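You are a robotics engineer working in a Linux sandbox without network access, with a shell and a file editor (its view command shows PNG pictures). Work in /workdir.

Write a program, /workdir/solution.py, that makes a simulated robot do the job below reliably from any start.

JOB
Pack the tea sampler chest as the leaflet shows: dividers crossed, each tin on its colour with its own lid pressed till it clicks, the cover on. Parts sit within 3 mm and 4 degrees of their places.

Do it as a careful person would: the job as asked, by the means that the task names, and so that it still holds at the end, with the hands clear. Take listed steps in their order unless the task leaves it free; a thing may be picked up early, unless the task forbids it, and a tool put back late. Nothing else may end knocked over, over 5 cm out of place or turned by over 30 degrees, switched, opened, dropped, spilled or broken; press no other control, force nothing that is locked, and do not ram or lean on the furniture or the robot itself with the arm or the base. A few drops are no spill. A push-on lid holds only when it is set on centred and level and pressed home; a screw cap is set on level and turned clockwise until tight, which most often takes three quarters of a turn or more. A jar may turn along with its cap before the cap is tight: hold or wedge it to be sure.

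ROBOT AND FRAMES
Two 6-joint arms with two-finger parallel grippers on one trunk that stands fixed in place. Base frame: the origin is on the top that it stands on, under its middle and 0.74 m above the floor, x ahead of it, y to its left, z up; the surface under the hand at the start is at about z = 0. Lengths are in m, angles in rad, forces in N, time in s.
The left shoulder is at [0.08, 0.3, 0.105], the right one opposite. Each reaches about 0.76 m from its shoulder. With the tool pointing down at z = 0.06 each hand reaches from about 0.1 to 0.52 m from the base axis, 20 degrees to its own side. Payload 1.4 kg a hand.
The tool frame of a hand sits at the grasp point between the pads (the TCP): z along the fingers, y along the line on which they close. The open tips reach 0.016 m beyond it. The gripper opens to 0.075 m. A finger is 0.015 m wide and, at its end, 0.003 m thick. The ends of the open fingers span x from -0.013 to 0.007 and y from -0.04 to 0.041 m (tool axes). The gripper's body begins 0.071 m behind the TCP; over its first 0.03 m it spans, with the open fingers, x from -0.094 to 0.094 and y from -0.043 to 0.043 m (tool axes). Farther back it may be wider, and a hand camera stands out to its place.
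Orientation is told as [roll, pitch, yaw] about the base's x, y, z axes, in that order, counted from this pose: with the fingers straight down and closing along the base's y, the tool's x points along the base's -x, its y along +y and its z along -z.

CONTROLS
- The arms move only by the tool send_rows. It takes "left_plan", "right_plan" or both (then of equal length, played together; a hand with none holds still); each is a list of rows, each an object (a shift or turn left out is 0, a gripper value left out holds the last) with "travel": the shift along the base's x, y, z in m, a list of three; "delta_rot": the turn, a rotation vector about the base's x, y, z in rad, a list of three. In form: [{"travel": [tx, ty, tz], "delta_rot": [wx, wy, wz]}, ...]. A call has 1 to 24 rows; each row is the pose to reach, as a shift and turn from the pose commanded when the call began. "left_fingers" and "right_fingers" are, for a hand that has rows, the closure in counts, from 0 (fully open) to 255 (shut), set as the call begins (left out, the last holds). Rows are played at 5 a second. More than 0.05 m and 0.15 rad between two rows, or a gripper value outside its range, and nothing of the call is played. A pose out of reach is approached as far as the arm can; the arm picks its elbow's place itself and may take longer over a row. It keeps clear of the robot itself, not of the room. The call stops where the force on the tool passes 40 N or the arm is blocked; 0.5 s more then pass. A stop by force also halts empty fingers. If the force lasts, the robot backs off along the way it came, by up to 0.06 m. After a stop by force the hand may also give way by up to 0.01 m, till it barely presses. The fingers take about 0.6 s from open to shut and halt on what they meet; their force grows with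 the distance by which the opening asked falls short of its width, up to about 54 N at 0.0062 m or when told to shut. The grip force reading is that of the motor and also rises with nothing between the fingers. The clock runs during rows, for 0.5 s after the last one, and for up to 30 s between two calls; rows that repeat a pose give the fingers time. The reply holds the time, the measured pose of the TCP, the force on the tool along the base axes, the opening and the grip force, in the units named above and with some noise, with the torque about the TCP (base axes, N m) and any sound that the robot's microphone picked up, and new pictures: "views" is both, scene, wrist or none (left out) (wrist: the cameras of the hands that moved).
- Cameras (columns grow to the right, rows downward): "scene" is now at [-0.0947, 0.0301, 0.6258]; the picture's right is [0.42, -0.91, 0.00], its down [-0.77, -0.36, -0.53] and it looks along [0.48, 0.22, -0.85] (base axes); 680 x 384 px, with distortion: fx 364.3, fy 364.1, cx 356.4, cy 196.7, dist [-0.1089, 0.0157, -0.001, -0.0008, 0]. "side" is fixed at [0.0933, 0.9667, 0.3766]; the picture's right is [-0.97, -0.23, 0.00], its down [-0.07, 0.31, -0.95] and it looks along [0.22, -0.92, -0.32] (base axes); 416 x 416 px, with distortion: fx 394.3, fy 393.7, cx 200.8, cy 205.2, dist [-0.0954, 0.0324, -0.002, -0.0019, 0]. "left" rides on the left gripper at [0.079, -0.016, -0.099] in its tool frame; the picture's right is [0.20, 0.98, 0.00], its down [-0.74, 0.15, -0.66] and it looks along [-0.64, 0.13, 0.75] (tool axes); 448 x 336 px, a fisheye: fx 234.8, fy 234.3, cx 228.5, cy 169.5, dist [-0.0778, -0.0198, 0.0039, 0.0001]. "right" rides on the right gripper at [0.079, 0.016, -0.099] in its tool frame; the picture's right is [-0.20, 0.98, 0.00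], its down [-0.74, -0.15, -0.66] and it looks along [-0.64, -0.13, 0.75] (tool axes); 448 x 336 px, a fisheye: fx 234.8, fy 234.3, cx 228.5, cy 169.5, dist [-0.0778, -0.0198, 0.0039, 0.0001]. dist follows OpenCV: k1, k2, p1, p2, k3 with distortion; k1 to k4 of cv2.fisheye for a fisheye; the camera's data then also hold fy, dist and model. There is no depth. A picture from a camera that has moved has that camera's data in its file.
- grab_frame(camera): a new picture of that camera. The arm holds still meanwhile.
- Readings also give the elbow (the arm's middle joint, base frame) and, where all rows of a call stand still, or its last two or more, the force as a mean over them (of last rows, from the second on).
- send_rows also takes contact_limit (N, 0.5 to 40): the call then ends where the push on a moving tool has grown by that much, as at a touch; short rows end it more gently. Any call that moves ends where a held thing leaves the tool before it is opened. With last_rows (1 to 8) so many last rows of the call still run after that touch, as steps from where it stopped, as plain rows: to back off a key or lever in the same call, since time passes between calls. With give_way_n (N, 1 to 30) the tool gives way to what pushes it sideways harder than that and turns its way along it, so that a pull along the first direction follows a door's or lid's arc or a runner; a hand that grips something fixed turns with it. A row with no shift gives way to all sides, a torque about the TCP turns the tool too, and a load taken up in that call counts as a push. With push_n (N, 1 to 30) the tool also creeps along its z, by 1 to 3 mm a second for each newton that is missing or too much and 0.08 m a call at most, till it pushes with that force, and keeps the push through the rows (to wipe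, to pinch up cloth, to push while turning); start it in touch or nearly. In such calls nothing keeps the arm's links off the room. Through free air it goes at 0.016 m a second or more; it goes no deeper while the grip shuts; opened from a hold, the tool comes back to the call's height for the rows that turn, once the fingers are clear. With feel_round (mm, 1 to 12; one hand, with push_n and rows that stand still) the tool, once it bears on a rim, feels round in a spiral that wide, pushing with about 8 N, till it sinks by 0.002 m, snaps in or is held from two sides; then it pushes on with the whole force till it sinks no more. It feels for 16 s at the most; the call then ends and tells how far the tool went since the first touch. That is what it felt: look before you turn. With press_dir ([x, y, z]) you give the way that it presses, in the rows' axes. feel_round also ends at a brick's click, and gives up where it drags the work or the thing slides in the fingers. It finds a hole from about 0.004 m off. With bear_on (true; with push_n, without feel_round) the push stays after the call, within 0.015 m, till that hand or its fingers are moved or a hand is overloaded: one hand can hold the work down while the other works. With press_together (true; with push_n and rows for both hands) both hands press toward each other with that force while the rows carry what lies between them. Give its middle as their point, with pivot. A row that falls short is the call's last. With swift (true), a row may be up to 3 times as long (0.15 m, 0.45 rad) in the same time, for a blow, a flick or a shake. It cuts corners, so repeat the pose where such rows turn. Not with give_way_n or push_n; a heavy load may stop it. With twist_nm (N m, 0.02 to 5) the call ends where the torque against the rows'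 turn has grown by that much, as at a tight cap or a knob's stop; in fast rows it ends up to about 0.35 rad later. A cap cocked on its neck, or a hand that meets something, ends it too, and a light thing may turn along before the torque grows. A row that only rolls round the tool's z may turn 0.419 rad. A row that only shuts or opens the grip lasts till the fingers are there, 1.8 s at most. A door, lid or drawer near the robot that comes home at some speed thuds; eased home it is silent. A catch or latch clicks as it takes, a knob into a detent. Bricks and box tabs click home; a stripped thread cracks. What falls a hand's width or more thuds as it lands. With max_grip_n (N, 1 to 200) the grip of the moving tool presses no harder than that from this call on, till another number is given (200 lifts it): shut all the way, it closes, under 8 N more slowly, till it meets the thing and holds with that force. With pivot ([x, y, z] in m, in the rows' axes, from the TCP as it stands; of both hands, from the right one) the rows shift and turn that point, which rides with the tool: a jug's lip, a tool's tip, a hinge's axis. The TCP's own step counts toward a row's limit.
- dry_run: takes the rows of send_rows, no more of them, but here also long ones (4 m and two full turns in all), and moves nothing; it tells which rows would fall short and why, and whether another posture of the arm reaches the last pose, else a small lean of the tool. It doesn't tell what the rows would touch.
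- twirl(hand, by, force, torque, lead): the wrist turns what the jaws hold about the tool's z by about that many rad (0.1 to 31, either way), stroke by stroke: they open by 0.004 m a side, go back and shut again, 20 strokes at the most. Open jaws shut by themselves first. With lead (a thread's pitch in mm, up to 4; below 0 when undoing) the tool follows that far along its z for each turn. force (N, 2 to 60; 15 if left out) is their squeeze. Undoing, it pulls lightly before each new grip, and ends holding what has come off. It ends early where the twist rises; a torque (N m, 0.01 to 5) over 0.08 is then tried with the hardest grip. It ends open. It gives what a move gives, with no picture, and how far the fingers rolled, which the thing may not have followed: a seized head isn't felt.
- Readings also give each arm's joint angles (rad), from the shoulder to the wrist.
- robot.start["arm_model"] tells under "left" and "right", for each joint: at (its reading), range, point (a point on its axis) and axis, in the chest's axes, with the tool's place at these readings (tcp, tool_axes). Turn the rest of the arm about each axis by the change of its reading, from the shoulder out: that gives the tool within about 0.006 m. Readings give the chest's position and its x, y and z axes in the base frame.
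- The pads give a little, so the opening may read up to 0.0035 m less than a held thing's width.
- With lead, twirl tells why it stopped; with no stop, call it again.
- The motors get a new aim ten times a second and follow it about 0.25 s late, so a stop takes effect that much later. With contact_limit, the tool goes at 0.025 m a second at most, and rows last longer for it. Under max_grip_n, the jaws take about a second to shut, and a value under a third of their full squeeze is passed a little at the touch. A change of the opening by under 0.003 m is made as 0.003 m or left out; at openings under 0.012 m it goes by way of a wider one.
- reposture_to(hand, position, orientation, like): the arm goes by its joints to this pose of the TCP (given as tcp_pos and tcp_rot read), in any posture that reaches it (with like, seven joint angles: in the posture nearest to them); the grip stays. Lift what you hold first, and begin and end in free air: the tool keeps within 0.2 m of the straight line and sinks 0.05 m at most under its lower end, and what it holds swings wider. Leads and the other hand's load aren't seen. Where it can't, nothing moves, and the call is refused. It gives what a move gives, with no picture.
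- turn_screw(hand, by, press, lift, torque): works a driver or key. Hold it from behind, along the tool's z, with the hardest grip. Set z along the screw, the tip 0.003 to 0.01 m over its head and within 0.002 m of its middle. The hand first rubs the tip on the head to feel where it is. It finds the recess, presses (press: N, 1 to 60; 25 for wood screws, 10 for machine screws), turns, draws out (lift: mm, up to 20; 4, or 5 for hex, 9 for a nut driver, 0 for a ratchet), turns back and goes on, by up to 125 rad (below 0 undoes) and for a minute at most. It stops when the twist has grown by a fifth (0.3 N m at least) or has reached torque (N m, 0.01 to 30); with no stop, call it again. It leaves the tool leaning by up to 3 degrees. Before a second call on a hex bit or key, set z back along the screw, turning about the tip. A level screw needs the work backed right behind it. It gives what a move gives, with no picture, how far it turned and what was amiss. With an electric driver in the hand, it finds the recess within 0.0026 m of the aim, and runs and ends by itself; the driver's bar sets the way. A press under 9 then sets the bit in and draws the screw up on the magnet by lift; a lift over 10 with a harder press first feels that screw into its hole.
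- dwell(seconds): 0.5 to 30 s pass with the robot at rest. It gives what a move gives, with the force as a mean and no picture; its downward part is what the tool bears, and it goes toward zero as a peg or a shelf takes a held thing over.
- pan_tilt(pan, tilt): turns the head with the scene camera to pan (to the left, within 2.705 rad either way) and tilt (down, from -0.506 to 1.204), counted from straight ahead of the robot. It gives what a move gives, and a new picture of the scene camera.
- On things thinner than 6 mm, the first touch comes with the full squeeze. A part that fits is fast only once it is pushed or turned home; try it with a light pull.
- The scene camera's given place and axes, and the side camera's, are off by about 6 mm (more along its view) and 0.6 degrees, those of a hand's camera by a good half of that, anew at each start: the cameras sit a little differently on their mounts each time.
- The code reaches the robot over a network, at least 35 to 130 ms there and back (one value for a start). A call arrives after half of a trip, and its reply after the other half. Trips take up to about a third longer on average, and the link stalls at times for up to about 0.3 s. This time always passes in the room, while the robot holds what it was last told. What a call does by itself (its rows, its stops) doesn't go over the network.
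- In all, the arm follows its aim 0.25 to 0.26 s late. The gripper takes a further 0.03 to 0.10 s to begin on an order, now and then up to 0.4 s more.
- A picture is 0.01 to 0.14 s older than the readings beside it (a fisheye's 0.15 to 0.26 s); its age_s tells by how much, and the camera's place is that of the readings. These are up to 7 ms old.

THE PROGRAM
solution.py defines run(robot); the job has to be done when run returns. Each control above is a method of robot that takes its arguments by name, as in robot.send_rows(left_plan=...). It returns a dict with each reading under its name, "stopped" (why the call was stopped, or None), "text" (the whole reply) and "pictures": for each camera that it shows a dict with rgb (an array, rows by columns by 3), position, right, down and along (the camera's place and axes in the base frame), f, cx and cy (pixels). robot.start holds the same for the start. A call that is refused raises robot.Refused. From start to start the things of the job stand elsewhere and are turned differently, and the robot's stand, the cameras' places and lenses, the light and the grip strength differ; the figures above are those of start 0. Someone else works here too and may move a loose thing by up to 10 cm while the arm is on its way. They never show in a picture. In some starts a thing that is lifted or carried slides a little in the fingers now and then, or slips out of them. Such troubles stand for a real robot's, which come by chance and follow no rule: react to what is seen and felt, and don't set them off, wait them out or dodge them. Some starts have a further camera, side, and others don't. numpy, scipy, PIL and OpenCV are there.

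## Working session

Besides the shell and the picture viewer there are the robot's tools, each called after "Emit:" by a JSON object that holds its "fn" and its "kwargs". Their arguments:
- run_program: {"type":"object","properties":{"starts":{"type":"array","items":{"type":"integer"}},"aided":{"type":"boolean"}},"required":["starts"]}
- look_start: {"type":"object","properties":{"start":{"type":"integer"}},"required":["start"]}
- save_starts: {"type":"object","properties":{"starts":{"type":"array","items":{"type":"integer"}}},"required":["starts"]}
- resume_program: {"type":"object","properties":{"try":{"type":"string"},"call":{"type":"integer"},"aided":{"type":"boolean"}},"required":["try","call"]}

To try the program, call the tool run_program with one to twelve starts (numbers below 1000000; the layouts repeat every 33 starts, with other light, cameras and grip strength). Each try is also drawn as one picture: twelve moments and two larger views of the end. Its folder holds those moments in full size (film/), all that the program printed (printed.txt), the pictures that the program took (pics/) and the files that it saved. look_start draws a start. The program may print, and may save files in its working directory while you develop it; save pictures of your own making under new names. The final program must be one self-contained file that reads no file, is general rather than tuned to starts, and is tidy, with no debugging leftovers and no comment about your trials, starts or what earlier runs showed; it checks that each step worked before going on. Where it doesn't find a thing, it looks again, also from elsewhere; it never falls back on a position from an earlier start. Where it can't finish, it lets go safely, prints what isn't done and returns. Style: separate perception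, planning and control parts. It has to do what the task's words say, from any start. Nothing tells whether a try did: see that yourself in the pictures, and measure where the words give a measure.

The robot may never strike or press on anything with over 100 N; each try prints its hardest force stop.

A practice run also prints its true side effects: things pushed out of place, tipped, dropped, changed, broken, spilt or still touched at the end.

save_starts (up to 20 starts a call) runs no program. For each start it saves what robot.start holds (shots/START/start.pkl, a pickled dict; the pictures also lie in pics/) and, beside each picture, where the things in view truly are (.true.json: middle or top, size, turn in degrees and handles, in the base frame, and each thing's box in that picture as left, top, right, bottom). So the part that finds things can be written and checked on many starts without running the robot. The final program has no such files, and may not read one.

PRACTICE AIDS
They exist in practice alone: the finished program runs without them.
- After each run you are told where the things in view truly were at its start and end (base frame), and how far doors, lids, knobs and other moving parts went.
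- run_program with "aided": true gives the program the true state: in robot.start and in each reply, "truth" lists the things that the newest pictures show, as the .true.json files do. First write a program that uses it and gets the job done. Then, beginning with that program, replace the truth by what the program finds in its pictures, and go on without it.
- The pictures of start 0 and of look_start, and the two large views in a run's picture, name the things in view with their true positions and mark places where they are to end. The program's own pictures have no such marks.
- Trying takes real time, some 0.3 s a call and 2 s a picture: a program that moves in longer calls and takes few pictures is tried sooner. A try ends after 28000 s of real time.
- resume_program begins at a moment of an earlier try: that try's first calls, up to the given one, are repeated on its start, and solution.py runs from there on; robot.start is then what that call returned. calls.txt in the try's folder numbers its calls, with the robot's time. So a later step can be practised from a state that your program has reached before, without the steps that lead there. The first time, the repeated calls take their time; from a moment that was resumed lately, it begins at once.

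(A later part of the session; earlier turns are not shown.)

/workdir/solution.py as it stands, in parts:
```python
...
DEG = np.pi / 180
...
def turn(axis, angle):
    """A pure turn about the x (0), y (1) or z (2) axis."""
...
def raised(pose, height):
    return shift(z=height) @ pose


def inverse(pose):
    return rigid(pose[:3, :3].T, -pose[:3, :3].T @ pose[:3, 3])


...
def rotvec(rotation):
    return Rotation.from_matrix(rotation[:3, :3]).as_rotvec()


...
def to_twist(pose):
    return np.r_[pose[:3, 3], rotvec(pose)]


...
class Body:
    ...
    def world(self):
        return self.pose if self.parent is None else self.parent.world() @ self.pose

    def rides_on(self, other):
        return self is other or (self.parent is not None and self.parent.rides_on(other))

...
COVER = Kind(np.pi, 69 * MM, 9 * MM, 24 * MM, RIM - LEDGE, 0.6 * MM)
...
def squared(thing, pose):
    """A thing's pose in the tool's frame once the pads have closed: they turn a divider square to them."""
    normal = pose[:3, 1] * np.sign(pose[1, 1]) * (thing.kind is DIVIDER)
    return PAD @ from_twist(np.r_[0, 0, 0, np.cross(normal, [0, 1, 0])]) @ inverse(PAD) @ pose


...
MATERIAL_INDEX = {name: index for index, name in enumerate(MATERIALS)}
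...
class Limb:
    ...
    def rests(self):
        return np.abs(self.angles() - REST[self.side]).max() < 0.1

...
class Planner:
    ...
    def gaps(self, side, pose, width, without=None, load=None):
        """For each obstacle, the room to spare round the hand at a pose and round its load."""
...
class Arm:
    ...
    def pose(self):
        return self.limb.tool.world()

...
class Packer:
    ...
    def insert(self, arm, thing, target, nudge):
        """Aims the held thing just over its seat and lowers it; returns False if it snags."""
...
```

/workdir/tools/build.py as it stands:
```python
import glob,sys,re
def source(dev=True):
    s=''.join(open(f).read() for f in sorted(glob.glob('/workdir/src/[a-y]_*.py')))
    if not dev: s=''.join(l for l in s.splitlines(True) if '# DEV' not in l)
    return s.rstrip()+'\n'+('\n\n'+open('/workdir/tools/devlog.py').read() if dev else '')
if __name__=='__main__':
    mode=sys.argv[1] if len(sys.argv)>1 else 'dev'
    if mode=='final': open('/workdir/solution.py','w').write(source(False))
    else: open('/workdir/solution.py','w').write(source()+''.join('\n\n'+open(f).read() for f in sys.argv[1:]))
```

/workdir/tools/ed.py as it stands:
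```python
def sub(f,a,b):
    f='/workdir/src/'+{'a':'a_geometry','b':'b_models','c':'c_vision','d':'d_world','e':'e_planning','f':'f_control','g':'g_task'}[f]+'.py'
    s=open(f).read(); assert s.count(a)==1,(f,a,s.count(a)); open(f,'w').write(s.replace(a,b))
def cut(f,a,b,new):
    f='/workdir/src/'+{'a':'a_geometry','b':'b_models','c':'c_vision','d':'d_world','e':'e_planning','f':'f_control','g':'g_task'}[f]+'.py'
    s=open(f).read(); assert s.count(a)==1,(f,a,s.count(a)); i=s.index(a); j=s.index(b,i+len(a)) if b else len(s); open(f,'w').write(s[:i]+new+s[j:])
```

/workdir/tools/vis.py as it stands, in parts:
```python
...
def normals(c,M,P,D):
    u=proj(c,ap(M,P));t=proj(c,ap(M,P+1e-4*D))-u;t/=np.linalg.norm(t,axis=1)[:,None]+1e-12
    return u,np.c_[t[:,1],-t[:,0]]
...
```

```bash
cd /workdir; cat src/a_geometry.py src/b_models.py
```

```text
"""Packs the tea sampler chest: dividers, tins, lids and cover, in the leaflet's order.

The file has five parts: geometry, the models of the robot and the things, perception,
planning and control.  Lengths are in metres, angles in radians, poses are 4 x 4 matrices.
"""
import contextlib
import itertools
from dataclasses import dataclass, field

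import cv2
import numpy as np
from scipy.linalg import block_diag
from scipy.ndimage import gaussian_filter1d, maximum_filter1d, uniform_filter1d
from scipy.spatial import ConvexHull
from scipy.spatial.transform import Rotation

# ======================================================================================
# Geometry
# ======================================================================================

MM = 1e-3
DEG = np.pi / 180


def rigid(rotation=None, position=(0, 0, 0)):
    pose = np.eye(4)
    if rotation is not None:
        pose[:3, :3] = rotation
    pose[:3, 3] = position
    return pose


def shift(x=0.0, y=0.0, z=0.0):
    return rigid(None, (x, y, z))


def turn(axis, angle):
    """A pure turn about the x (0), y (1) or z (2) axis."""
    pose = np.eye(4)
    i, j = (axis + 1) % 3, (axis + 2) % 3
    pose[i, i] = pose[j, j] = np.cos(angle)
    pose[j, i] = np.sin(angle)
    pose[i, j] = -pose[j, i]
    return pose


def upright(x, y, z=0.0, yaw=0.0):
    return shift(x, y, z) @ turn(2, yaw)


def raised(pose, height):
    return shift(z=height) @ pose


def inverse(pose):
    return rigid(pose[:3, :3].T, -pose[:3, :3].T @ pose[:3, 3])


def carry(pose, points):
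    return np.asarray(points) @ pose[:3, :3].T + pose[:3, 3]


def rotvec(rotation):
    return Rotation.from_matrix(rotation[:3, :3]).as_rotvec()


def from_twist(twist):
    return rigid(Rotation.from_rotvec(twist[3:]).as_matrix(), twist[:3])


def to_twist(pose):
    return np.r_[pose[:3, 3], rotvec(pose)]


def difference(goal, pose):
    """Shift and turn, along the parent's axes, that bring pose to goal."""
    return np.r_[goal[:3, 3] - pose[:3, 3], rotvec(goal[:3, :3] @ pose[:3, :3].T)]


def displaced(pose, step):
    """The pose after a shift and a turn along the parent's axes."""
    return rigid(Rotation.from_rotvec(step[3:]).as_matrix() @ pose[:3, :3], pose[:3, 3] + step[:3])


def yaw_of(pose):
    return np.arctan2(pose[1, 0], pose[0, 0])


def lean_of(pose):
    return np.arccos(np.clip(pose[2, 2], -1, 1))


def on_its_side(pose):
    return pose[2, 2] < 0.7


def wrap(angle, period=2 * np.pi):
    return (angle + period / 2) % period - period / 2


def norm(vectors):
    return np.linalg.norm(vectors, axis=-1)


def unit(vectors):
    return vectors / (norm(vectors)[..., None] + 1e-12)


class Hull:
    """A convex solid, given by its corners."""

    def __init__(self, corners, material, edged=True):
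        self.corners = np.array(corners, float)
        self.material, self.ends, self.edged = material, material, edged
        self.planes = np.unique(ConvexHull(self.corners).equations.round(7), axis=0)
        self.samples = self._edge_samples()
        self.wire = self.samples[:, :3]

    def _edge_samples(self):
        on_face = np.abs(self.corners @ self.planes[:, :3].T + self.planes[:, 3]) < 1e-6
        rows = []
        for i, j in itertools.combinations(range(len(self.corners)), 2):
            faces = np.flatnonzero(on_face[i] & on_face[j])
            if len(faces) >= 2:
                a, b = self.corners[i], self.corners[j]
                count = max(2, int(norm(b - a) / (2.5 * MM)))
                rows += [np.r_[a + (b - a) * (k + 0.5) / count, unit(b - a), faces[:2]]
                         for k in range(count)]
        return np.array(rows)

    def edges(self, eye):
        """Points and tangents on the edges that face the eye."""
        if not self.edged:
            return np.zeros((0, 3)), np.zeros((0, 3))
        facing = self.planes[:, :3] @ eye + self.planes[:, 3] > 0
        front = facing[self.samples[:, 6:].astype(int)].any(1)
        return self.samples[front, :3], self.samples[front, 3:6]

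    def hit(self, eye, rays):
        """Distance along each ray (inf for a miss) and the surface normal there."""
        rate = rays @ self.planes[:, :3].T
        rate[np.abs(rate) < 1e-9] = 1e-9
        reach = -(self.planes[:, :3] @ eye + self.planes[:, 3]) / rate
        entering = np.where(rate < 0, reach, -np.inf)
        face = entering.argmax(1)
        near = entering[np.arange(len(rays)), face]
        far = np.where(rate > 0, reach, np.inf).min(1)
        return np.where((near < far) & (near > 0), near, np.inf), self.planes[face, :3]

    def gap(self, points):
        """Signed distance of points from the solid (a lower bound near corners)."""
        return (points @ self.planes[:, :3].T + self.planes[:, 3]).max(1)


def box(x, y, z, material, edged=True):
    """A box from three (low, high) spans in millimetres."""
    return Hull(np.array(list(itertools.product(x, y, z))) * MM, material, edged)


class Drum:
    """An upright cylinder; the sizes are given in millimetres."""

    def __init__(self, radius, z, material, ends=None, at=(0, 0), edged=True):
        self.radius, self.low, self.high = radius * MM, z[0] * MM, z[1] * MM
        self.centre = np.array(at) * MM
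        self.material, self.ends, self.edged = material, ends or material, edged
        angles = np.linspace(0, 2 * np.pi, max(24, int(self.radius * 2800)), endpoint=False)
        self.radial = np.c_[np.cos(angles), np.sin(angles), 0 * angles]
        self.wire = np.vstack([self.radial * self.radius + [*self.centre, height] for height in (self.low, self.high)])

    def edges(self, eye):
        if not self.edged:
            return np.zeros((0, 3)), np.zeros((0, 3))
        ring = self.radial * self.radius + [*self.centre, 0]
        tangents = np.cross([0, 0, 1], self.radial)
        near, far = (self.high, self.low) if eye[2] > self.low else (self.low, self.high)
        points, directions = [ring + [0, 0, near]], [tangents]
        towards = eye[:2] - self.centre
        if self.high - self.low > MM and norm(towards) > self.radius:
            front = self.radial[:, :2] @ towards > self.radius
            points.append(ring[front] + [0, 0, far])
            directions.append(tangents[front])
            heights = np.arange(self.low + 1.5 * MM, self.high - MM, 2.5 * MM)
            for side in (-1, 1):
                angle = np.arctan2(towards[1], towards[0]) + side * np.arccos(self.radius / norm(towards))
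                foot = self.centre + self.radius * np.array([np.cos(angle), np.sin(angle)])
                points.append(np.c_[np.tile(foot, (len(heights), 1)), heights])
                directions.append(np.tile([0.0, 0.0, 1.0], (len(heights), 1)))
        return np.vstack(points), np.vstack(directions)

    def hit(self, eye, rays):
        offset = eye[:2] - self.centre
        a = (rays[:, :2] ** 2).sum(1) + 1e-12
        b = rays[:, :2] @ offset
        disc = b * b - a * (offset @ offset - self.radius ** 2)
        root = np.sqrt(np.maximum(disc, 0))
        rise = np.where(np.abs(rays[:, 2]) < 1e-9, 1e-9, rays[:, 2])
        caps = np.sort(np.c_[(self.low - eye[2]) / rise, (self.high - eye[2]) / rise], 1)
        wall = (-b - root) / a
        near, far = np.maximum(wall, caps[:, 0]), np.minimum((-b + root) / a, caps[:, 1])
        radial = np.c_[(offset + rays[:, :2] * wall[:, None]) / self.radius, 0 * a]
        normals = np.where((wall > caps[:, 0])[:, None], radial, np.c_[0 * a, 0 * a, -np.sign(rise)])
        return np.where((disc > 0) & (near < far) & (near > 0), near, np.inf), normals

    def gap(self, points):
        side = norm(points[:, :2] - self.centre) - self.radius
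        cap = np.maximum(self.low - points[:, 2], points[:, 2] - self.high)
        return np.where((side > 0) & (cap > 0), np.hypot(side, cap), np.maximum(side, cap))


class Body:
    """Solids that move together; its pose is counted from its parent, or from the base."""

    def __init__(self, name, solids=(), pose=None, parent=None):
        self.name, self.solids, self.parent = name, list(solids), parent
        self.pose = np.eye(4) if pose is None else pose
        wire = np.vstack([solid.wire for solid in solids]) if solids else np.zeros((1, 3))
        self.middle = (wire.min(0) + wire.max(0)) / 2
        self.size = norm(wire - self.middle).max() + MM
        self.points = wire[::1 + int(self.size / 0.04)]

    def world(self):
        return self.pose if self.parent is None else self.parent.world() @ self.pose

    def rides_on(self, other):
        return self is other or (self.parent is not None and self.parent.rides_on(other))

    def attach(self, parent):
        """Changes the parent and keeps the place."""
        world = self.world()
        self.parent = parent
        self.pose = world if parent is None else inverse(parent.world()) @ world

    def lowest(self, pose=None):
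        """The height of the body's lowest point, where it stands or at another pose."""
        return carry(self.world() if pose is None else pose, self.points)[:, 2].min()

    def gap(self, points, pose=None):
        """Signed distance of points from the body, where it stands or at another pose."""
        local = carry(inverse(self.world() if pose is None else pose), points)
        gaps = norm(local - self.middle) - self.size
        near = gaps < 0.04
        if near.any():
            gaps[near] = np.min([solid.gap(local[near]) for solid in self.solids], axis=0)
        return gaps


# ======================================================================================
# Models: the arms, the hands and the things
# ======================================================================================

SIDES = {"left": 1, "right": -1}
TOOL_DOWN = rigid(np.diag([-1.0, 1.0, -1.0]))
OPEN_WIDTH = 0.075
PAD = shift(1.5 * MM, 0, 13 * MM)
REST = {"left": (1.3, -0.15, 0.1, -0.45, 0, 0), "right": (0, -0.75, 0.55, -0.35, 0, 0)}


class Kinematics:
    """One arm. Its angles are: swing, shoulder, elbow, wrist pitch, wrist roll, tool turn;
    all are zero with the upper arm upright, the forearm ahead and the tool down."""

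    UPPER, FORE, DROP = 0.264, np.array([0.245, 0.0, 0.06]), 0.074
    SHOULDER, TOOL = np.array([0.02, 0.0, 0.105]), np.array([0.044, 0.0, 0.1663])
    AXES = (2, 1, 1, 1, 0, 2)
    LOW = np.array([-2.5, -1.536, -1.1, -3.107, -1.536, -2.059])
    HIGH = np.array([2.5, 2.059, 1.483, -0.035, 1.536, 2.059])
    FLANGE = TOOL_DOWN @ shift(*TOOL)
    LINKS = [shift(*step) for step in ((0, 0, 0), SHOULDER, (0, 0, UPPER), FORE, (0, 0, -DROP), (0, 0, 0))]

    def __init__(self, side):
        self.root = Body("foot", foot_solids(), shift(0.06, 0.3 * SIDES[side]))

    @property
    def base(self):
        return self.root.pose[:3, 3]

    def frames(self, angles):
        """The frames after each joint, then the tool's."""
        frames, pose = [], self.root.pose
        for link, axis, angle in zip(self.LINKS, self.AXES, angles):
            pose = pose @ link @ turn(axis, angle)
            frames.append(pose)
        return frames + [pose @ self.FLANGE]

    def forward(self, angles):
        return self.frames(angles)[-1]

    def jacobian(self, angles):
        """Shift and turn of the tool, along the base's axes, for each joint."""
        frames = self.frames(angles)
        axes = np.array([frame[:3, axis] for frame, axis in zip(frames, self.AXES)])
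        levers = frames[-1][:3, 3] - np.array([frame[:3, 3] for frame in frames[:-1]])
        return np.c_[np.cross(axes, levers), axes].T

    def solve(self, pose):
        """The angles for a tool pose, or None where the arm is too short."""
        wrist = pose[:3, 3] - pose[:3, :3] @ self.TOOL - self.base
        swing = np.arctan2(wrist[1], wrist[0])
        back = turn(2, -swing)[:3, :3]
        hand = back @ pose[:3, :3] @ TOOL_DOWN[:3, :3]
        pitch = np.arctan2(hand[0, 2], hand[2, 2])
        roll = -np.arcsin(np.clip(hand[1, 2], -1, 1))
        spin = np.arctan2(hand[1, 0], hand[1, 1])
        x, _, z = back @ wrist + self.DROP * np.array([np.sin(pitch), 0, np.cos(pitch)]) - self.SHOULDER
        span, fore = np.hypot(x, z), norm(self.FORE)
        if not 0.05 < span < self.UPPER + fore - 0.002:
            return None
        shoulder = np.arctan2(x, z) - np.arccos((span ** 2 + self.UPPER ** 2 - fore ** 2) / (2 * span * self.UPPER))
        forearm = np.arctan2(self.FORE[2], self.FORE[0]) - np.arctan2(
            z - self.UPPER * np.cos(shoulder), x - self.UPPER * np.sin(shoulder))
        return np.array([swing, shoulder, forearm - shoulder, pitch - forearm, roll, spin])

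    def room(self, angles):
        """How far the tightest joint is from its end."""
        if angles is None:
            return -1.0
        return min((angles - self.LOW).min(), (self.HIGH - angles).min())


# A finger in the tool's frame, in millimetres: z, back x, front x, inner y, outer y.
FINGER = np.array([[15.5, -4.0, 7.0, 0.07, 3.5],
                   [-0.4, -18.0, 5.4, 0.13, 5.2],
                   [-48.6, -64.0, 6.9, 3.7, 23.1],
                   [-71.0, -70.0, 6.9, 3.7, 23.2]])


def finger_solids(sign):
    def corners(row):
        z, back, front, inner, outer = row
        return [(x, sign * y, z) for x in (back, front) for y in (inner, outer)]
    return [Hull(np.array(corners(a) + corners(b)) * MM, "finger") for a, b in zip(FINGER, FINGER[1:])]


def palm_solids(mount):
    """The gripper's rail, its motor, and the camera on its stalk."""
    def block(x, y, z):
        return np.array(list(itertools.product(x, y, z))) * MM
    camera = carry(mount, block((-14, 14), (-14, 14), (-28, -1)))
    stalk = np.vstack([block((-10,), (-10, 10), (-135, -112)), carry(mount, block((-9, 9), (-9, 9), (-22, -6)))])
    return [box((-80, 12), (-62, 62), (-105, -66), "hidden", edged=False),
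            box((-80, -5), (-35, 35), (-185, -105), "hidden", edged=False),
            Hull(camera, "hidden", edged=False), Hull(stalk, "hidden", edged=False)]


def link_solids():
    """Rough boxes round the links that follow each joint."""
    spans = [[((-38, 52), (-40, 40), (0, 135))],
             [((-30, 30), (-34, 34), (-20, 220)), ((-36, 36), (-44, 44), (220, 300))],
             [((-30, 70), (-42, 42), (-5, 90)), ((70, 275), (-32, 32), (30, 90))],
             [((-35, 75), (-35, 35), (-105, 30))], [], []]
    return [[box(*span, "hidden", edged=False) for span in link] for link in spans]


def camera_mount(side):
    right, along = np.array([0.2035 * SIDES[side], 0.9791, 0]), np.array([-0.643, 0.1336 * SIDES[side], 0.7541])
    axes = Rotation.from_matrix(np.array([right, np.cross(along, right), along]).T).as_matrix()
    return rigid(axes, (0.0793, -0.016 * SIDES[side], -0.0993))


def mast_solids():
    """The foot of the head's pole, and the pole, which leans back."""
    pole = [(x + back, y, z) for x in (-22, 22) for y in (-22, 22) for back, z in ((0, 150), (-50, 420))]
    return [Drum(46, (0, 65), "hidden", edged=False), Drum(32, (65, 150), "hidden", edged=False),
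            Hull(np.array(pole) * MM, "hidden", edged=False)]


def foot_solids():
    """A wedge round an arm's mounting plate and first motor."""
    corners = [(x, sign * y, z) for x in (-40, 40) for sign in (-1, 1) for y, z in ((105, 0), (105, 8), (36, 62))]
    return [Hull(np.array(corners) * MM, "hidden", edged=False)]


COLOURS = ("red", "yellow", "green", "blue")
FLOOR, LEDGE, RIM = 8 * MM, 29.5 * MM, 42 * MM
SPOTS = {"red": (-32.75, 30.75), "yellow": (32.75, 30.75), "green": (-32.75, -30.75), "blue": (32.75, -30.75)}
DIVIDER_LENGTH = {"dark": 134 * MM, "pale": 126 * MM}
DIVIDER_HEIGHT = 33 * MM
TIN_HEIGHT, LID_HEIGHT = 58 * MM, 15 * MM
# A lid's rim over its tin's foot when it is pressed home, and how much higher it lies before.
LID_SEAT, LID_PROUD = 47.6 * MM, 1.1 * MM


def frame_solids(inner, outer, z, material):
    """Four walls round a rectangle, from its inner and outer half sizes."""
    (a, b), (c, d) = inner, outer
    return [box((-c, c), (b, d), z, material), box((-c, c), (-d, -b), z, material),
            box((a, c), (-b, b), z, material), box((-c, -a), (-b, b), z, material)]


def chest_solids():
    return (frame_solids((64.1, 60.1), (72, 68), (8, 41.5), "wood")
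            + frame_solids((72, 68), (78, 74), (0.8, 29), "wood")
            + [box((-72, 72), (-68, 68), (0.8, 8), "floor", edged=False)]
            + [Drum(21, (8, 8.3), colour, at=SPOTS[colour]) for colour in COLOURS])


def cover_solids():
    return (frame_solids((73.2, 69.2), (77.7, 73.7), (0.3, 45.9), "wood")
            + [box((-73.2, 73.2), (-69.2, 69.2), (44, 45.8), "glass", edged=False),
               box((-77, 77), (-9, 9), (45.8, 48.7), "wood"), box((-9, 9), (-73, 73), (45.8, 48.7), "wood"),
               Drum(5, (48.7, 56), "brass", edged=False), Drum(11.8, (56.2, 68.2), "brass")])


def tin_solids(colour):
    return [Drum(27.1, (0.6, 45.8), colour + " label", ends="steel"), Drum(25.5, (45.8, 57.2), "steel", edged=False),
            Drum(23.25, (57.9, 58.0), "tea")]


def lid_solids(colour):
    return [Drum(27.5, (0.0, 12.0), colour), Drum(26.0, (12.0, 15.0), colour)]


def divider_solids(shade):
    half = DIVIDER_LENGTH[shade] / MM / 2 - 0.35
    return [box((-half, half), (-1.55, 1.55), (0.5, 32.6), shade)]


def block_solids():
    lugs = [box((x - 8, x + 8), (y + side * 2, y + side * 7), (8, 20), "block")
            for x in (-42, 42) for y in (-26, 26) for side in (-1, 1)]
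    return [box((-54.4, 54.4), (-35.7, 35.7), (0.2, 8), "block")] + lugs


def leaflet_solids():
    """Eight pictures on a board that leans back on a stand; it faces its own -y."""
    def plate(x, up, thickness, material, edged):
        corners = np.array(list(itertools.product(x, thickness, up))) * MM
        return Hull(carry(shift(0, -0.095) @ turn(0, -28 * DEG), corners), material, edged)
    panels = [plate((x - 36, x + 36), (up - 24, up + 24), (-0.5, 0), "print", False)
              for x in (-155, -52, 52, 155) for up in (60, 182)]
    stand = [(x, y, z) for x in (-195, 195) for y, z in ((-90, 0), (90, 0), (0, 170))]
    return panels + [plate((-210, 210), (0, 300), (0, 2), "paper", True),
                     Hull(np.array(stand) * MM, "hidden", edged=False)]


# A tin that has fallen may come to rest on its side.
LYING = shift(z=27 * MM) @ turn(1, np.pi / 2) @ shift(z=-TIN_HEIGHT / 2)


@dataclass(frozen=True)
class Kind:
    """What the things of one kind share."""
    period: float               # the turn after which they look the same; 0 if they are round
    height: float
    grip_depth: float = 0.0     # how far below the top the pads hold them
    grip_width: float = 0.0
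    entry: float = 0.0          # how far above its seat a thing begins to need exact aim
    play: float = 0.0           # how exact that aim has to be
    plain: float = 0.58         # the share of its edges that a picture has to show


LEAFLET, CHEST, BLOCK = Kind(2 * np.pi, 0.265, plain=0.35), Kind(2 * np.pi, RIM), Kind(2 * np.pi, 0.02)
DIVIDER = Kind(np.pi, DIVIDER_HEIGHT, 13 * MM, 3 * MM, RIM - FLOOR, 0.5 * MM, 0.48)
TIN = Kind(0.0, TIN_HEIGHT, 16 * MM, 54 * MM, RIM - FLOOR, 1.0 * MM)
LID = Kind(0.0, LID_HEIGHT, 8.5 * MM, 55 * MM, TIN_HEIGHT - LID_SEAT, 0.6 * MM)
COVER = Kind(np.pi, 69 * MM, 9 * MM, 24 * MM, RIM - LEDGE, 0.6 * MM)


class Thing(Body):
    def __init__(self, name, kind, solids, pose=None, parent=None):
        super().__init__(name, solids, pose, parent)
        self.kind = kind
        self.known = self.lost = self.fallen = self.clicked = False

    def postures(self):
        """The ways in which it may rest on the table, each with the turn after which it looks the same."""
        return [(np.eye(4), self.kind.period)] + [(LYING, 2 * np.pi)] * (self.fallen and self.kind is TIN)


def squared(thing, pose):
    """A thing's pose in the tool's frame once the pads have closed: they turn a divider square to them."""
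    normal = pose[:3, 1] * np.sign(pose[1, 1]) * (thing.kind is DIVIDER)
    return PAD @ from_twist(np.r_[0, 0, 0, np.cross(normal, [0, 1, 0])]) @ inverse(PAD) @ pose


def make_things():
    """All things by name, in the order in which they are looked for."""
    things = [Thing("chest", CHEST, chest_solids()), Thing("cover", COVER, cover_solids()),
              Thing("block", BLOCK, block_solids()), Thing("leaflet", LEAFLET, leaflet_solids())]
    things += [Thing(shade + " divider", DIVIDER, divider_solids(shade), shift(0, y, FLOOR), things[2])
               for shade, y in (("dark", -0.026), ("pale", 0.026))]
    things += [Thing(colour + " tin", TIN, tin_solids(colour)) for colour in COLOURS]
    things += [Thing(colour + " lid", LID, lid_solids(colour)) for colour in COLOURS]
    return {thing.name: thing for thing in things}
```

```bash
cd /workdir; python3 tools/build.py final; python3 -m py_compile solution.py; wc -l solution.py; awk 'length>120{print FILENAME": "FNR": "length}' solution.py; python3 -m pyflakes solution.py 2>&1 | head; cat > tmp/unused.py <<'E'
import ast,re,collections
s=open('/workdir/solution.py').read(); t=ast.parse(s)
cnt=collections.Counter(re.findall(r'[A-Za-z_]\w*',s))
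for n in ast.walk(t):
    if isinstance(n,(ast.FunctionDef,ast.ClassDef)) and cnt[n.name]<2: print('def',n.name)
    if isinstance(n,ast.Name) and isinstance(n.ctx,ast.Store) and cnt[n.id]<2: print('name',n.id,n.lineno)
    if isinstance(n,ast.Attribute) and isinstance(n.ctx,ast.Store) and cnt[n.attr]<2: print('attr',n.attr,n.lineno)
    if isinstance(n,ast.alias) and cnt[(n.asname or n.name).split('.')[0]]<2: print('import',n.name)
    if isinstance(n,ast.FunctionDef):
        st={m.id for m in ast.walk(n) if isinstance(m,ast.Name) and isinstance(m.ctx,ast.Store)}|{a.arg for a in n.args.args}
        ld={m.id for m in ast.walk(n) if isinstance(m,ast.Name) and isinstance(m.ctx,ast.Load)}
        for x in st-ld-{'_','self'}: print('local',n.name,x)
E
python3 tmp/unused.py; grep -n 'say(\|LOG\|DEV\|open(\|truth' solution.py
```

```text
1910 solution.py
solution.py: 594: 125
solution.py: 643: 122
solution.py: 1281: 126
solution.py: 1301: 127
solution.py: 1311: 122
solution.py: 1702: 122
python3.13: No module named pyflakes
def to_twist
```

```bash
cd /workdir; grep -n 'to_twist' tools/*.py tmp/*.py | cut -c1-80 | head; for n in 594 643 1281 1301 1311 1702; do sed -n ${n}p solution.py; done; python3 - <<'E'
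s=open('/workdir/solution.py').read()
print(sum(len(l)>115 for l in s.splitlines()))
E
```

```text
tools/sol.py:71:def to_twist(pose):
tmp/t3.py:23:        ch=tw(to_twist(inverse(PAD)@b@inverse(a)@PAD))
            material[chosen] = np.where(abs(normals[:, 2]) > 0.9, MATERIAL_INDEX[solid.ends], MATERIAL_INDEX[solid.material])
            moves = np.array([body.rides_on(node) for body in self.bodies])[self.owner] * 1.0 - self.camera.rides_on(node)
                gaps = np.minimum(self.gaps(side, low, width, thing), self.gaps(side, raised(low, option.rise), width, thing))
                holds += [(cost, turn(2, heading * DEG) @ hold) for heading in range(0, 180 if thing.kind is COVER else 1, 15)]
                    total, held = cost + taking.cost + 0.3 * self.world.limbs[side].rests(), squared(thing, inverse(hold))
        """Sees how the thing lies between the pads, where it may have slid and turned by some millimetres and degrees."""
34
```

```bash
cd /workdir; cat > tmp/e3.py <<'E'
import sys; sys.path.insert(0,'/workdir/tools')
from ed import *
sub('a','''def to_twist(pose):
    return np.r_[pose[:3, 3], rotvec(pose)]


''','')
sub('c','''            material[chosen] = np.where(abs(normals[:, 2]) > 0.9, MATERIAL_INDEX[solid.ends], MATERIAL_INDEX[solid.material])
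''','''            on_end = abs(normals[:, 2]) > 0.9
            material[chosen] = np.where(on_end, MATERIAL_INDEX[solid.ends], MATERIAL_INDEX[solid.material])
''')
sub('c','''            moves = np.array([body.rides_on(node) for body in self.bodies])[self.owner] * 1.0 - self.camera.rides_on(node)
''','''            riders = np.array([body.rides_on(node) for body in self.bodies], float)
            moves = riders[self.owner] - self.camera.rides_on(node)
''')
sub('e','''                gaps = np.minimum(self.gaps(side, low, width, thing), self.gaps(side, raised(low, option.rise), width, thing))
''','''                gaps = np.minimum(*(self.gaps(side, end, width, thing) for end in (low, raised(low, option.rise))))
''')
sub('e','''                holds += [(cost, turn(2, heading * DEG) @ hold) for heading in range(0, 180 if thing.kind is COVER else 1, 15)]
''','''                headings = range(0, 180, 15) if thing.kind is COVER else [0]
                holds += [(cost, turn(2, heading * DEG) @ hold) for heading in headings]
''')
sub('e','''                    total, held = cost + taking.cost + 0.3 * self.world.limbs[side].rests(), squared(thing, inverse(hold))
''','''                    held = squared(thing, inverse(hold))
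                    total = cost + taking.cost + 0.3 * self.world.limbs[side].rests()
''')
sub('g','''        """Sees how the thing lies between the pads, where it may have slid and turned by some millimetres and degrees."""
''','''        """Sees how the thing lies between the pads, where it may have slid (mm) and pivoted (degrees)."""
''')
E
python3 tmp/e3.py; python3 tools/build.py final; python3 -m py_compile solution.py; awk 'length>120{print FILENAME": "FNR": "length}' solution.py; python3 tmp/unused.py; grep -n '#' solution.py | grep -v '=====' ; cp solution.py tmp/final_v1.py; md5sum solution.py
```

```text
18:# Geometry
245:# Models: the arms, the hands and the things
317:# A finger in the tool's frame, in millimetres: z, back x, front x, inner y, outer y.
376:# A lid's rim over its tin's foot when it is pressed home, and how much higher it lies before.
433:# A tin that has fallen may come to rest on its side.
440:    period: float               # the turn after which they look the same; 0 if they are round
442:    grip_depth: float = 0.0     # how far below the top the pads hold them
444:    entry: float = 0.0          # how far above its seat a thing begins to need exact aim
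445:    play: float = 0.0           # how exact that aim has to be
446:    plain: float = 0.58         # the share of its edges that a picture has to show
485:# Perception: pictures, colours and the fitting of models to edges
488:# Log colours against the table top: red over green, blue over green, brightness; then how
489:# widely the hue and the brightness stray.
773:        # One more unknown: blur lets the bright side of each edge bleed into the dark one.
873:# Perception: the state of the robot and the things
882:    # In the middle of the arm's range, these errors leave the fingertips where they are read.
1128:# Planning: seats, holds and routes
1201:    # Flatter fingers reach farther, but their camera cannot see a seat.
1203:    # Where along a divider the pads may hold it, and what that costs.
1205:    # By how many degrees they may be askew to it as they close, which turns its block along, and what that costs.
1207:    # Between which distances from its base an arm may swing from one place to another.
1209:    # The hand takes on its new orientation during that swing, before it, or after it.
1212:    # How far the hand's body and the arm keep from all else as a rule, and where there is no other way.
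1293:                # A leaning fingertip's corner must stay over the lugs of the block.
1439:# Control: moving the arms
1576:# Control: the job
1580:# Places to look from: an arm, its angles, and the head's pan and tilt.
1587:# By how much the aim at a seat is shifted, from one snag to the next.
1605:    # ---- Looking ----
1639:    # ---- Moving ----
1670:    # ---- Taking and putting ----
1783:        # No dry runs while it presses: their replies carry no sounds.
1799:    # ---- The job ----
1886:        # The arms hide too much of the leaflet at first.
c3ed285f0d37d2fd6870ef529ea1493f  solution.py
```

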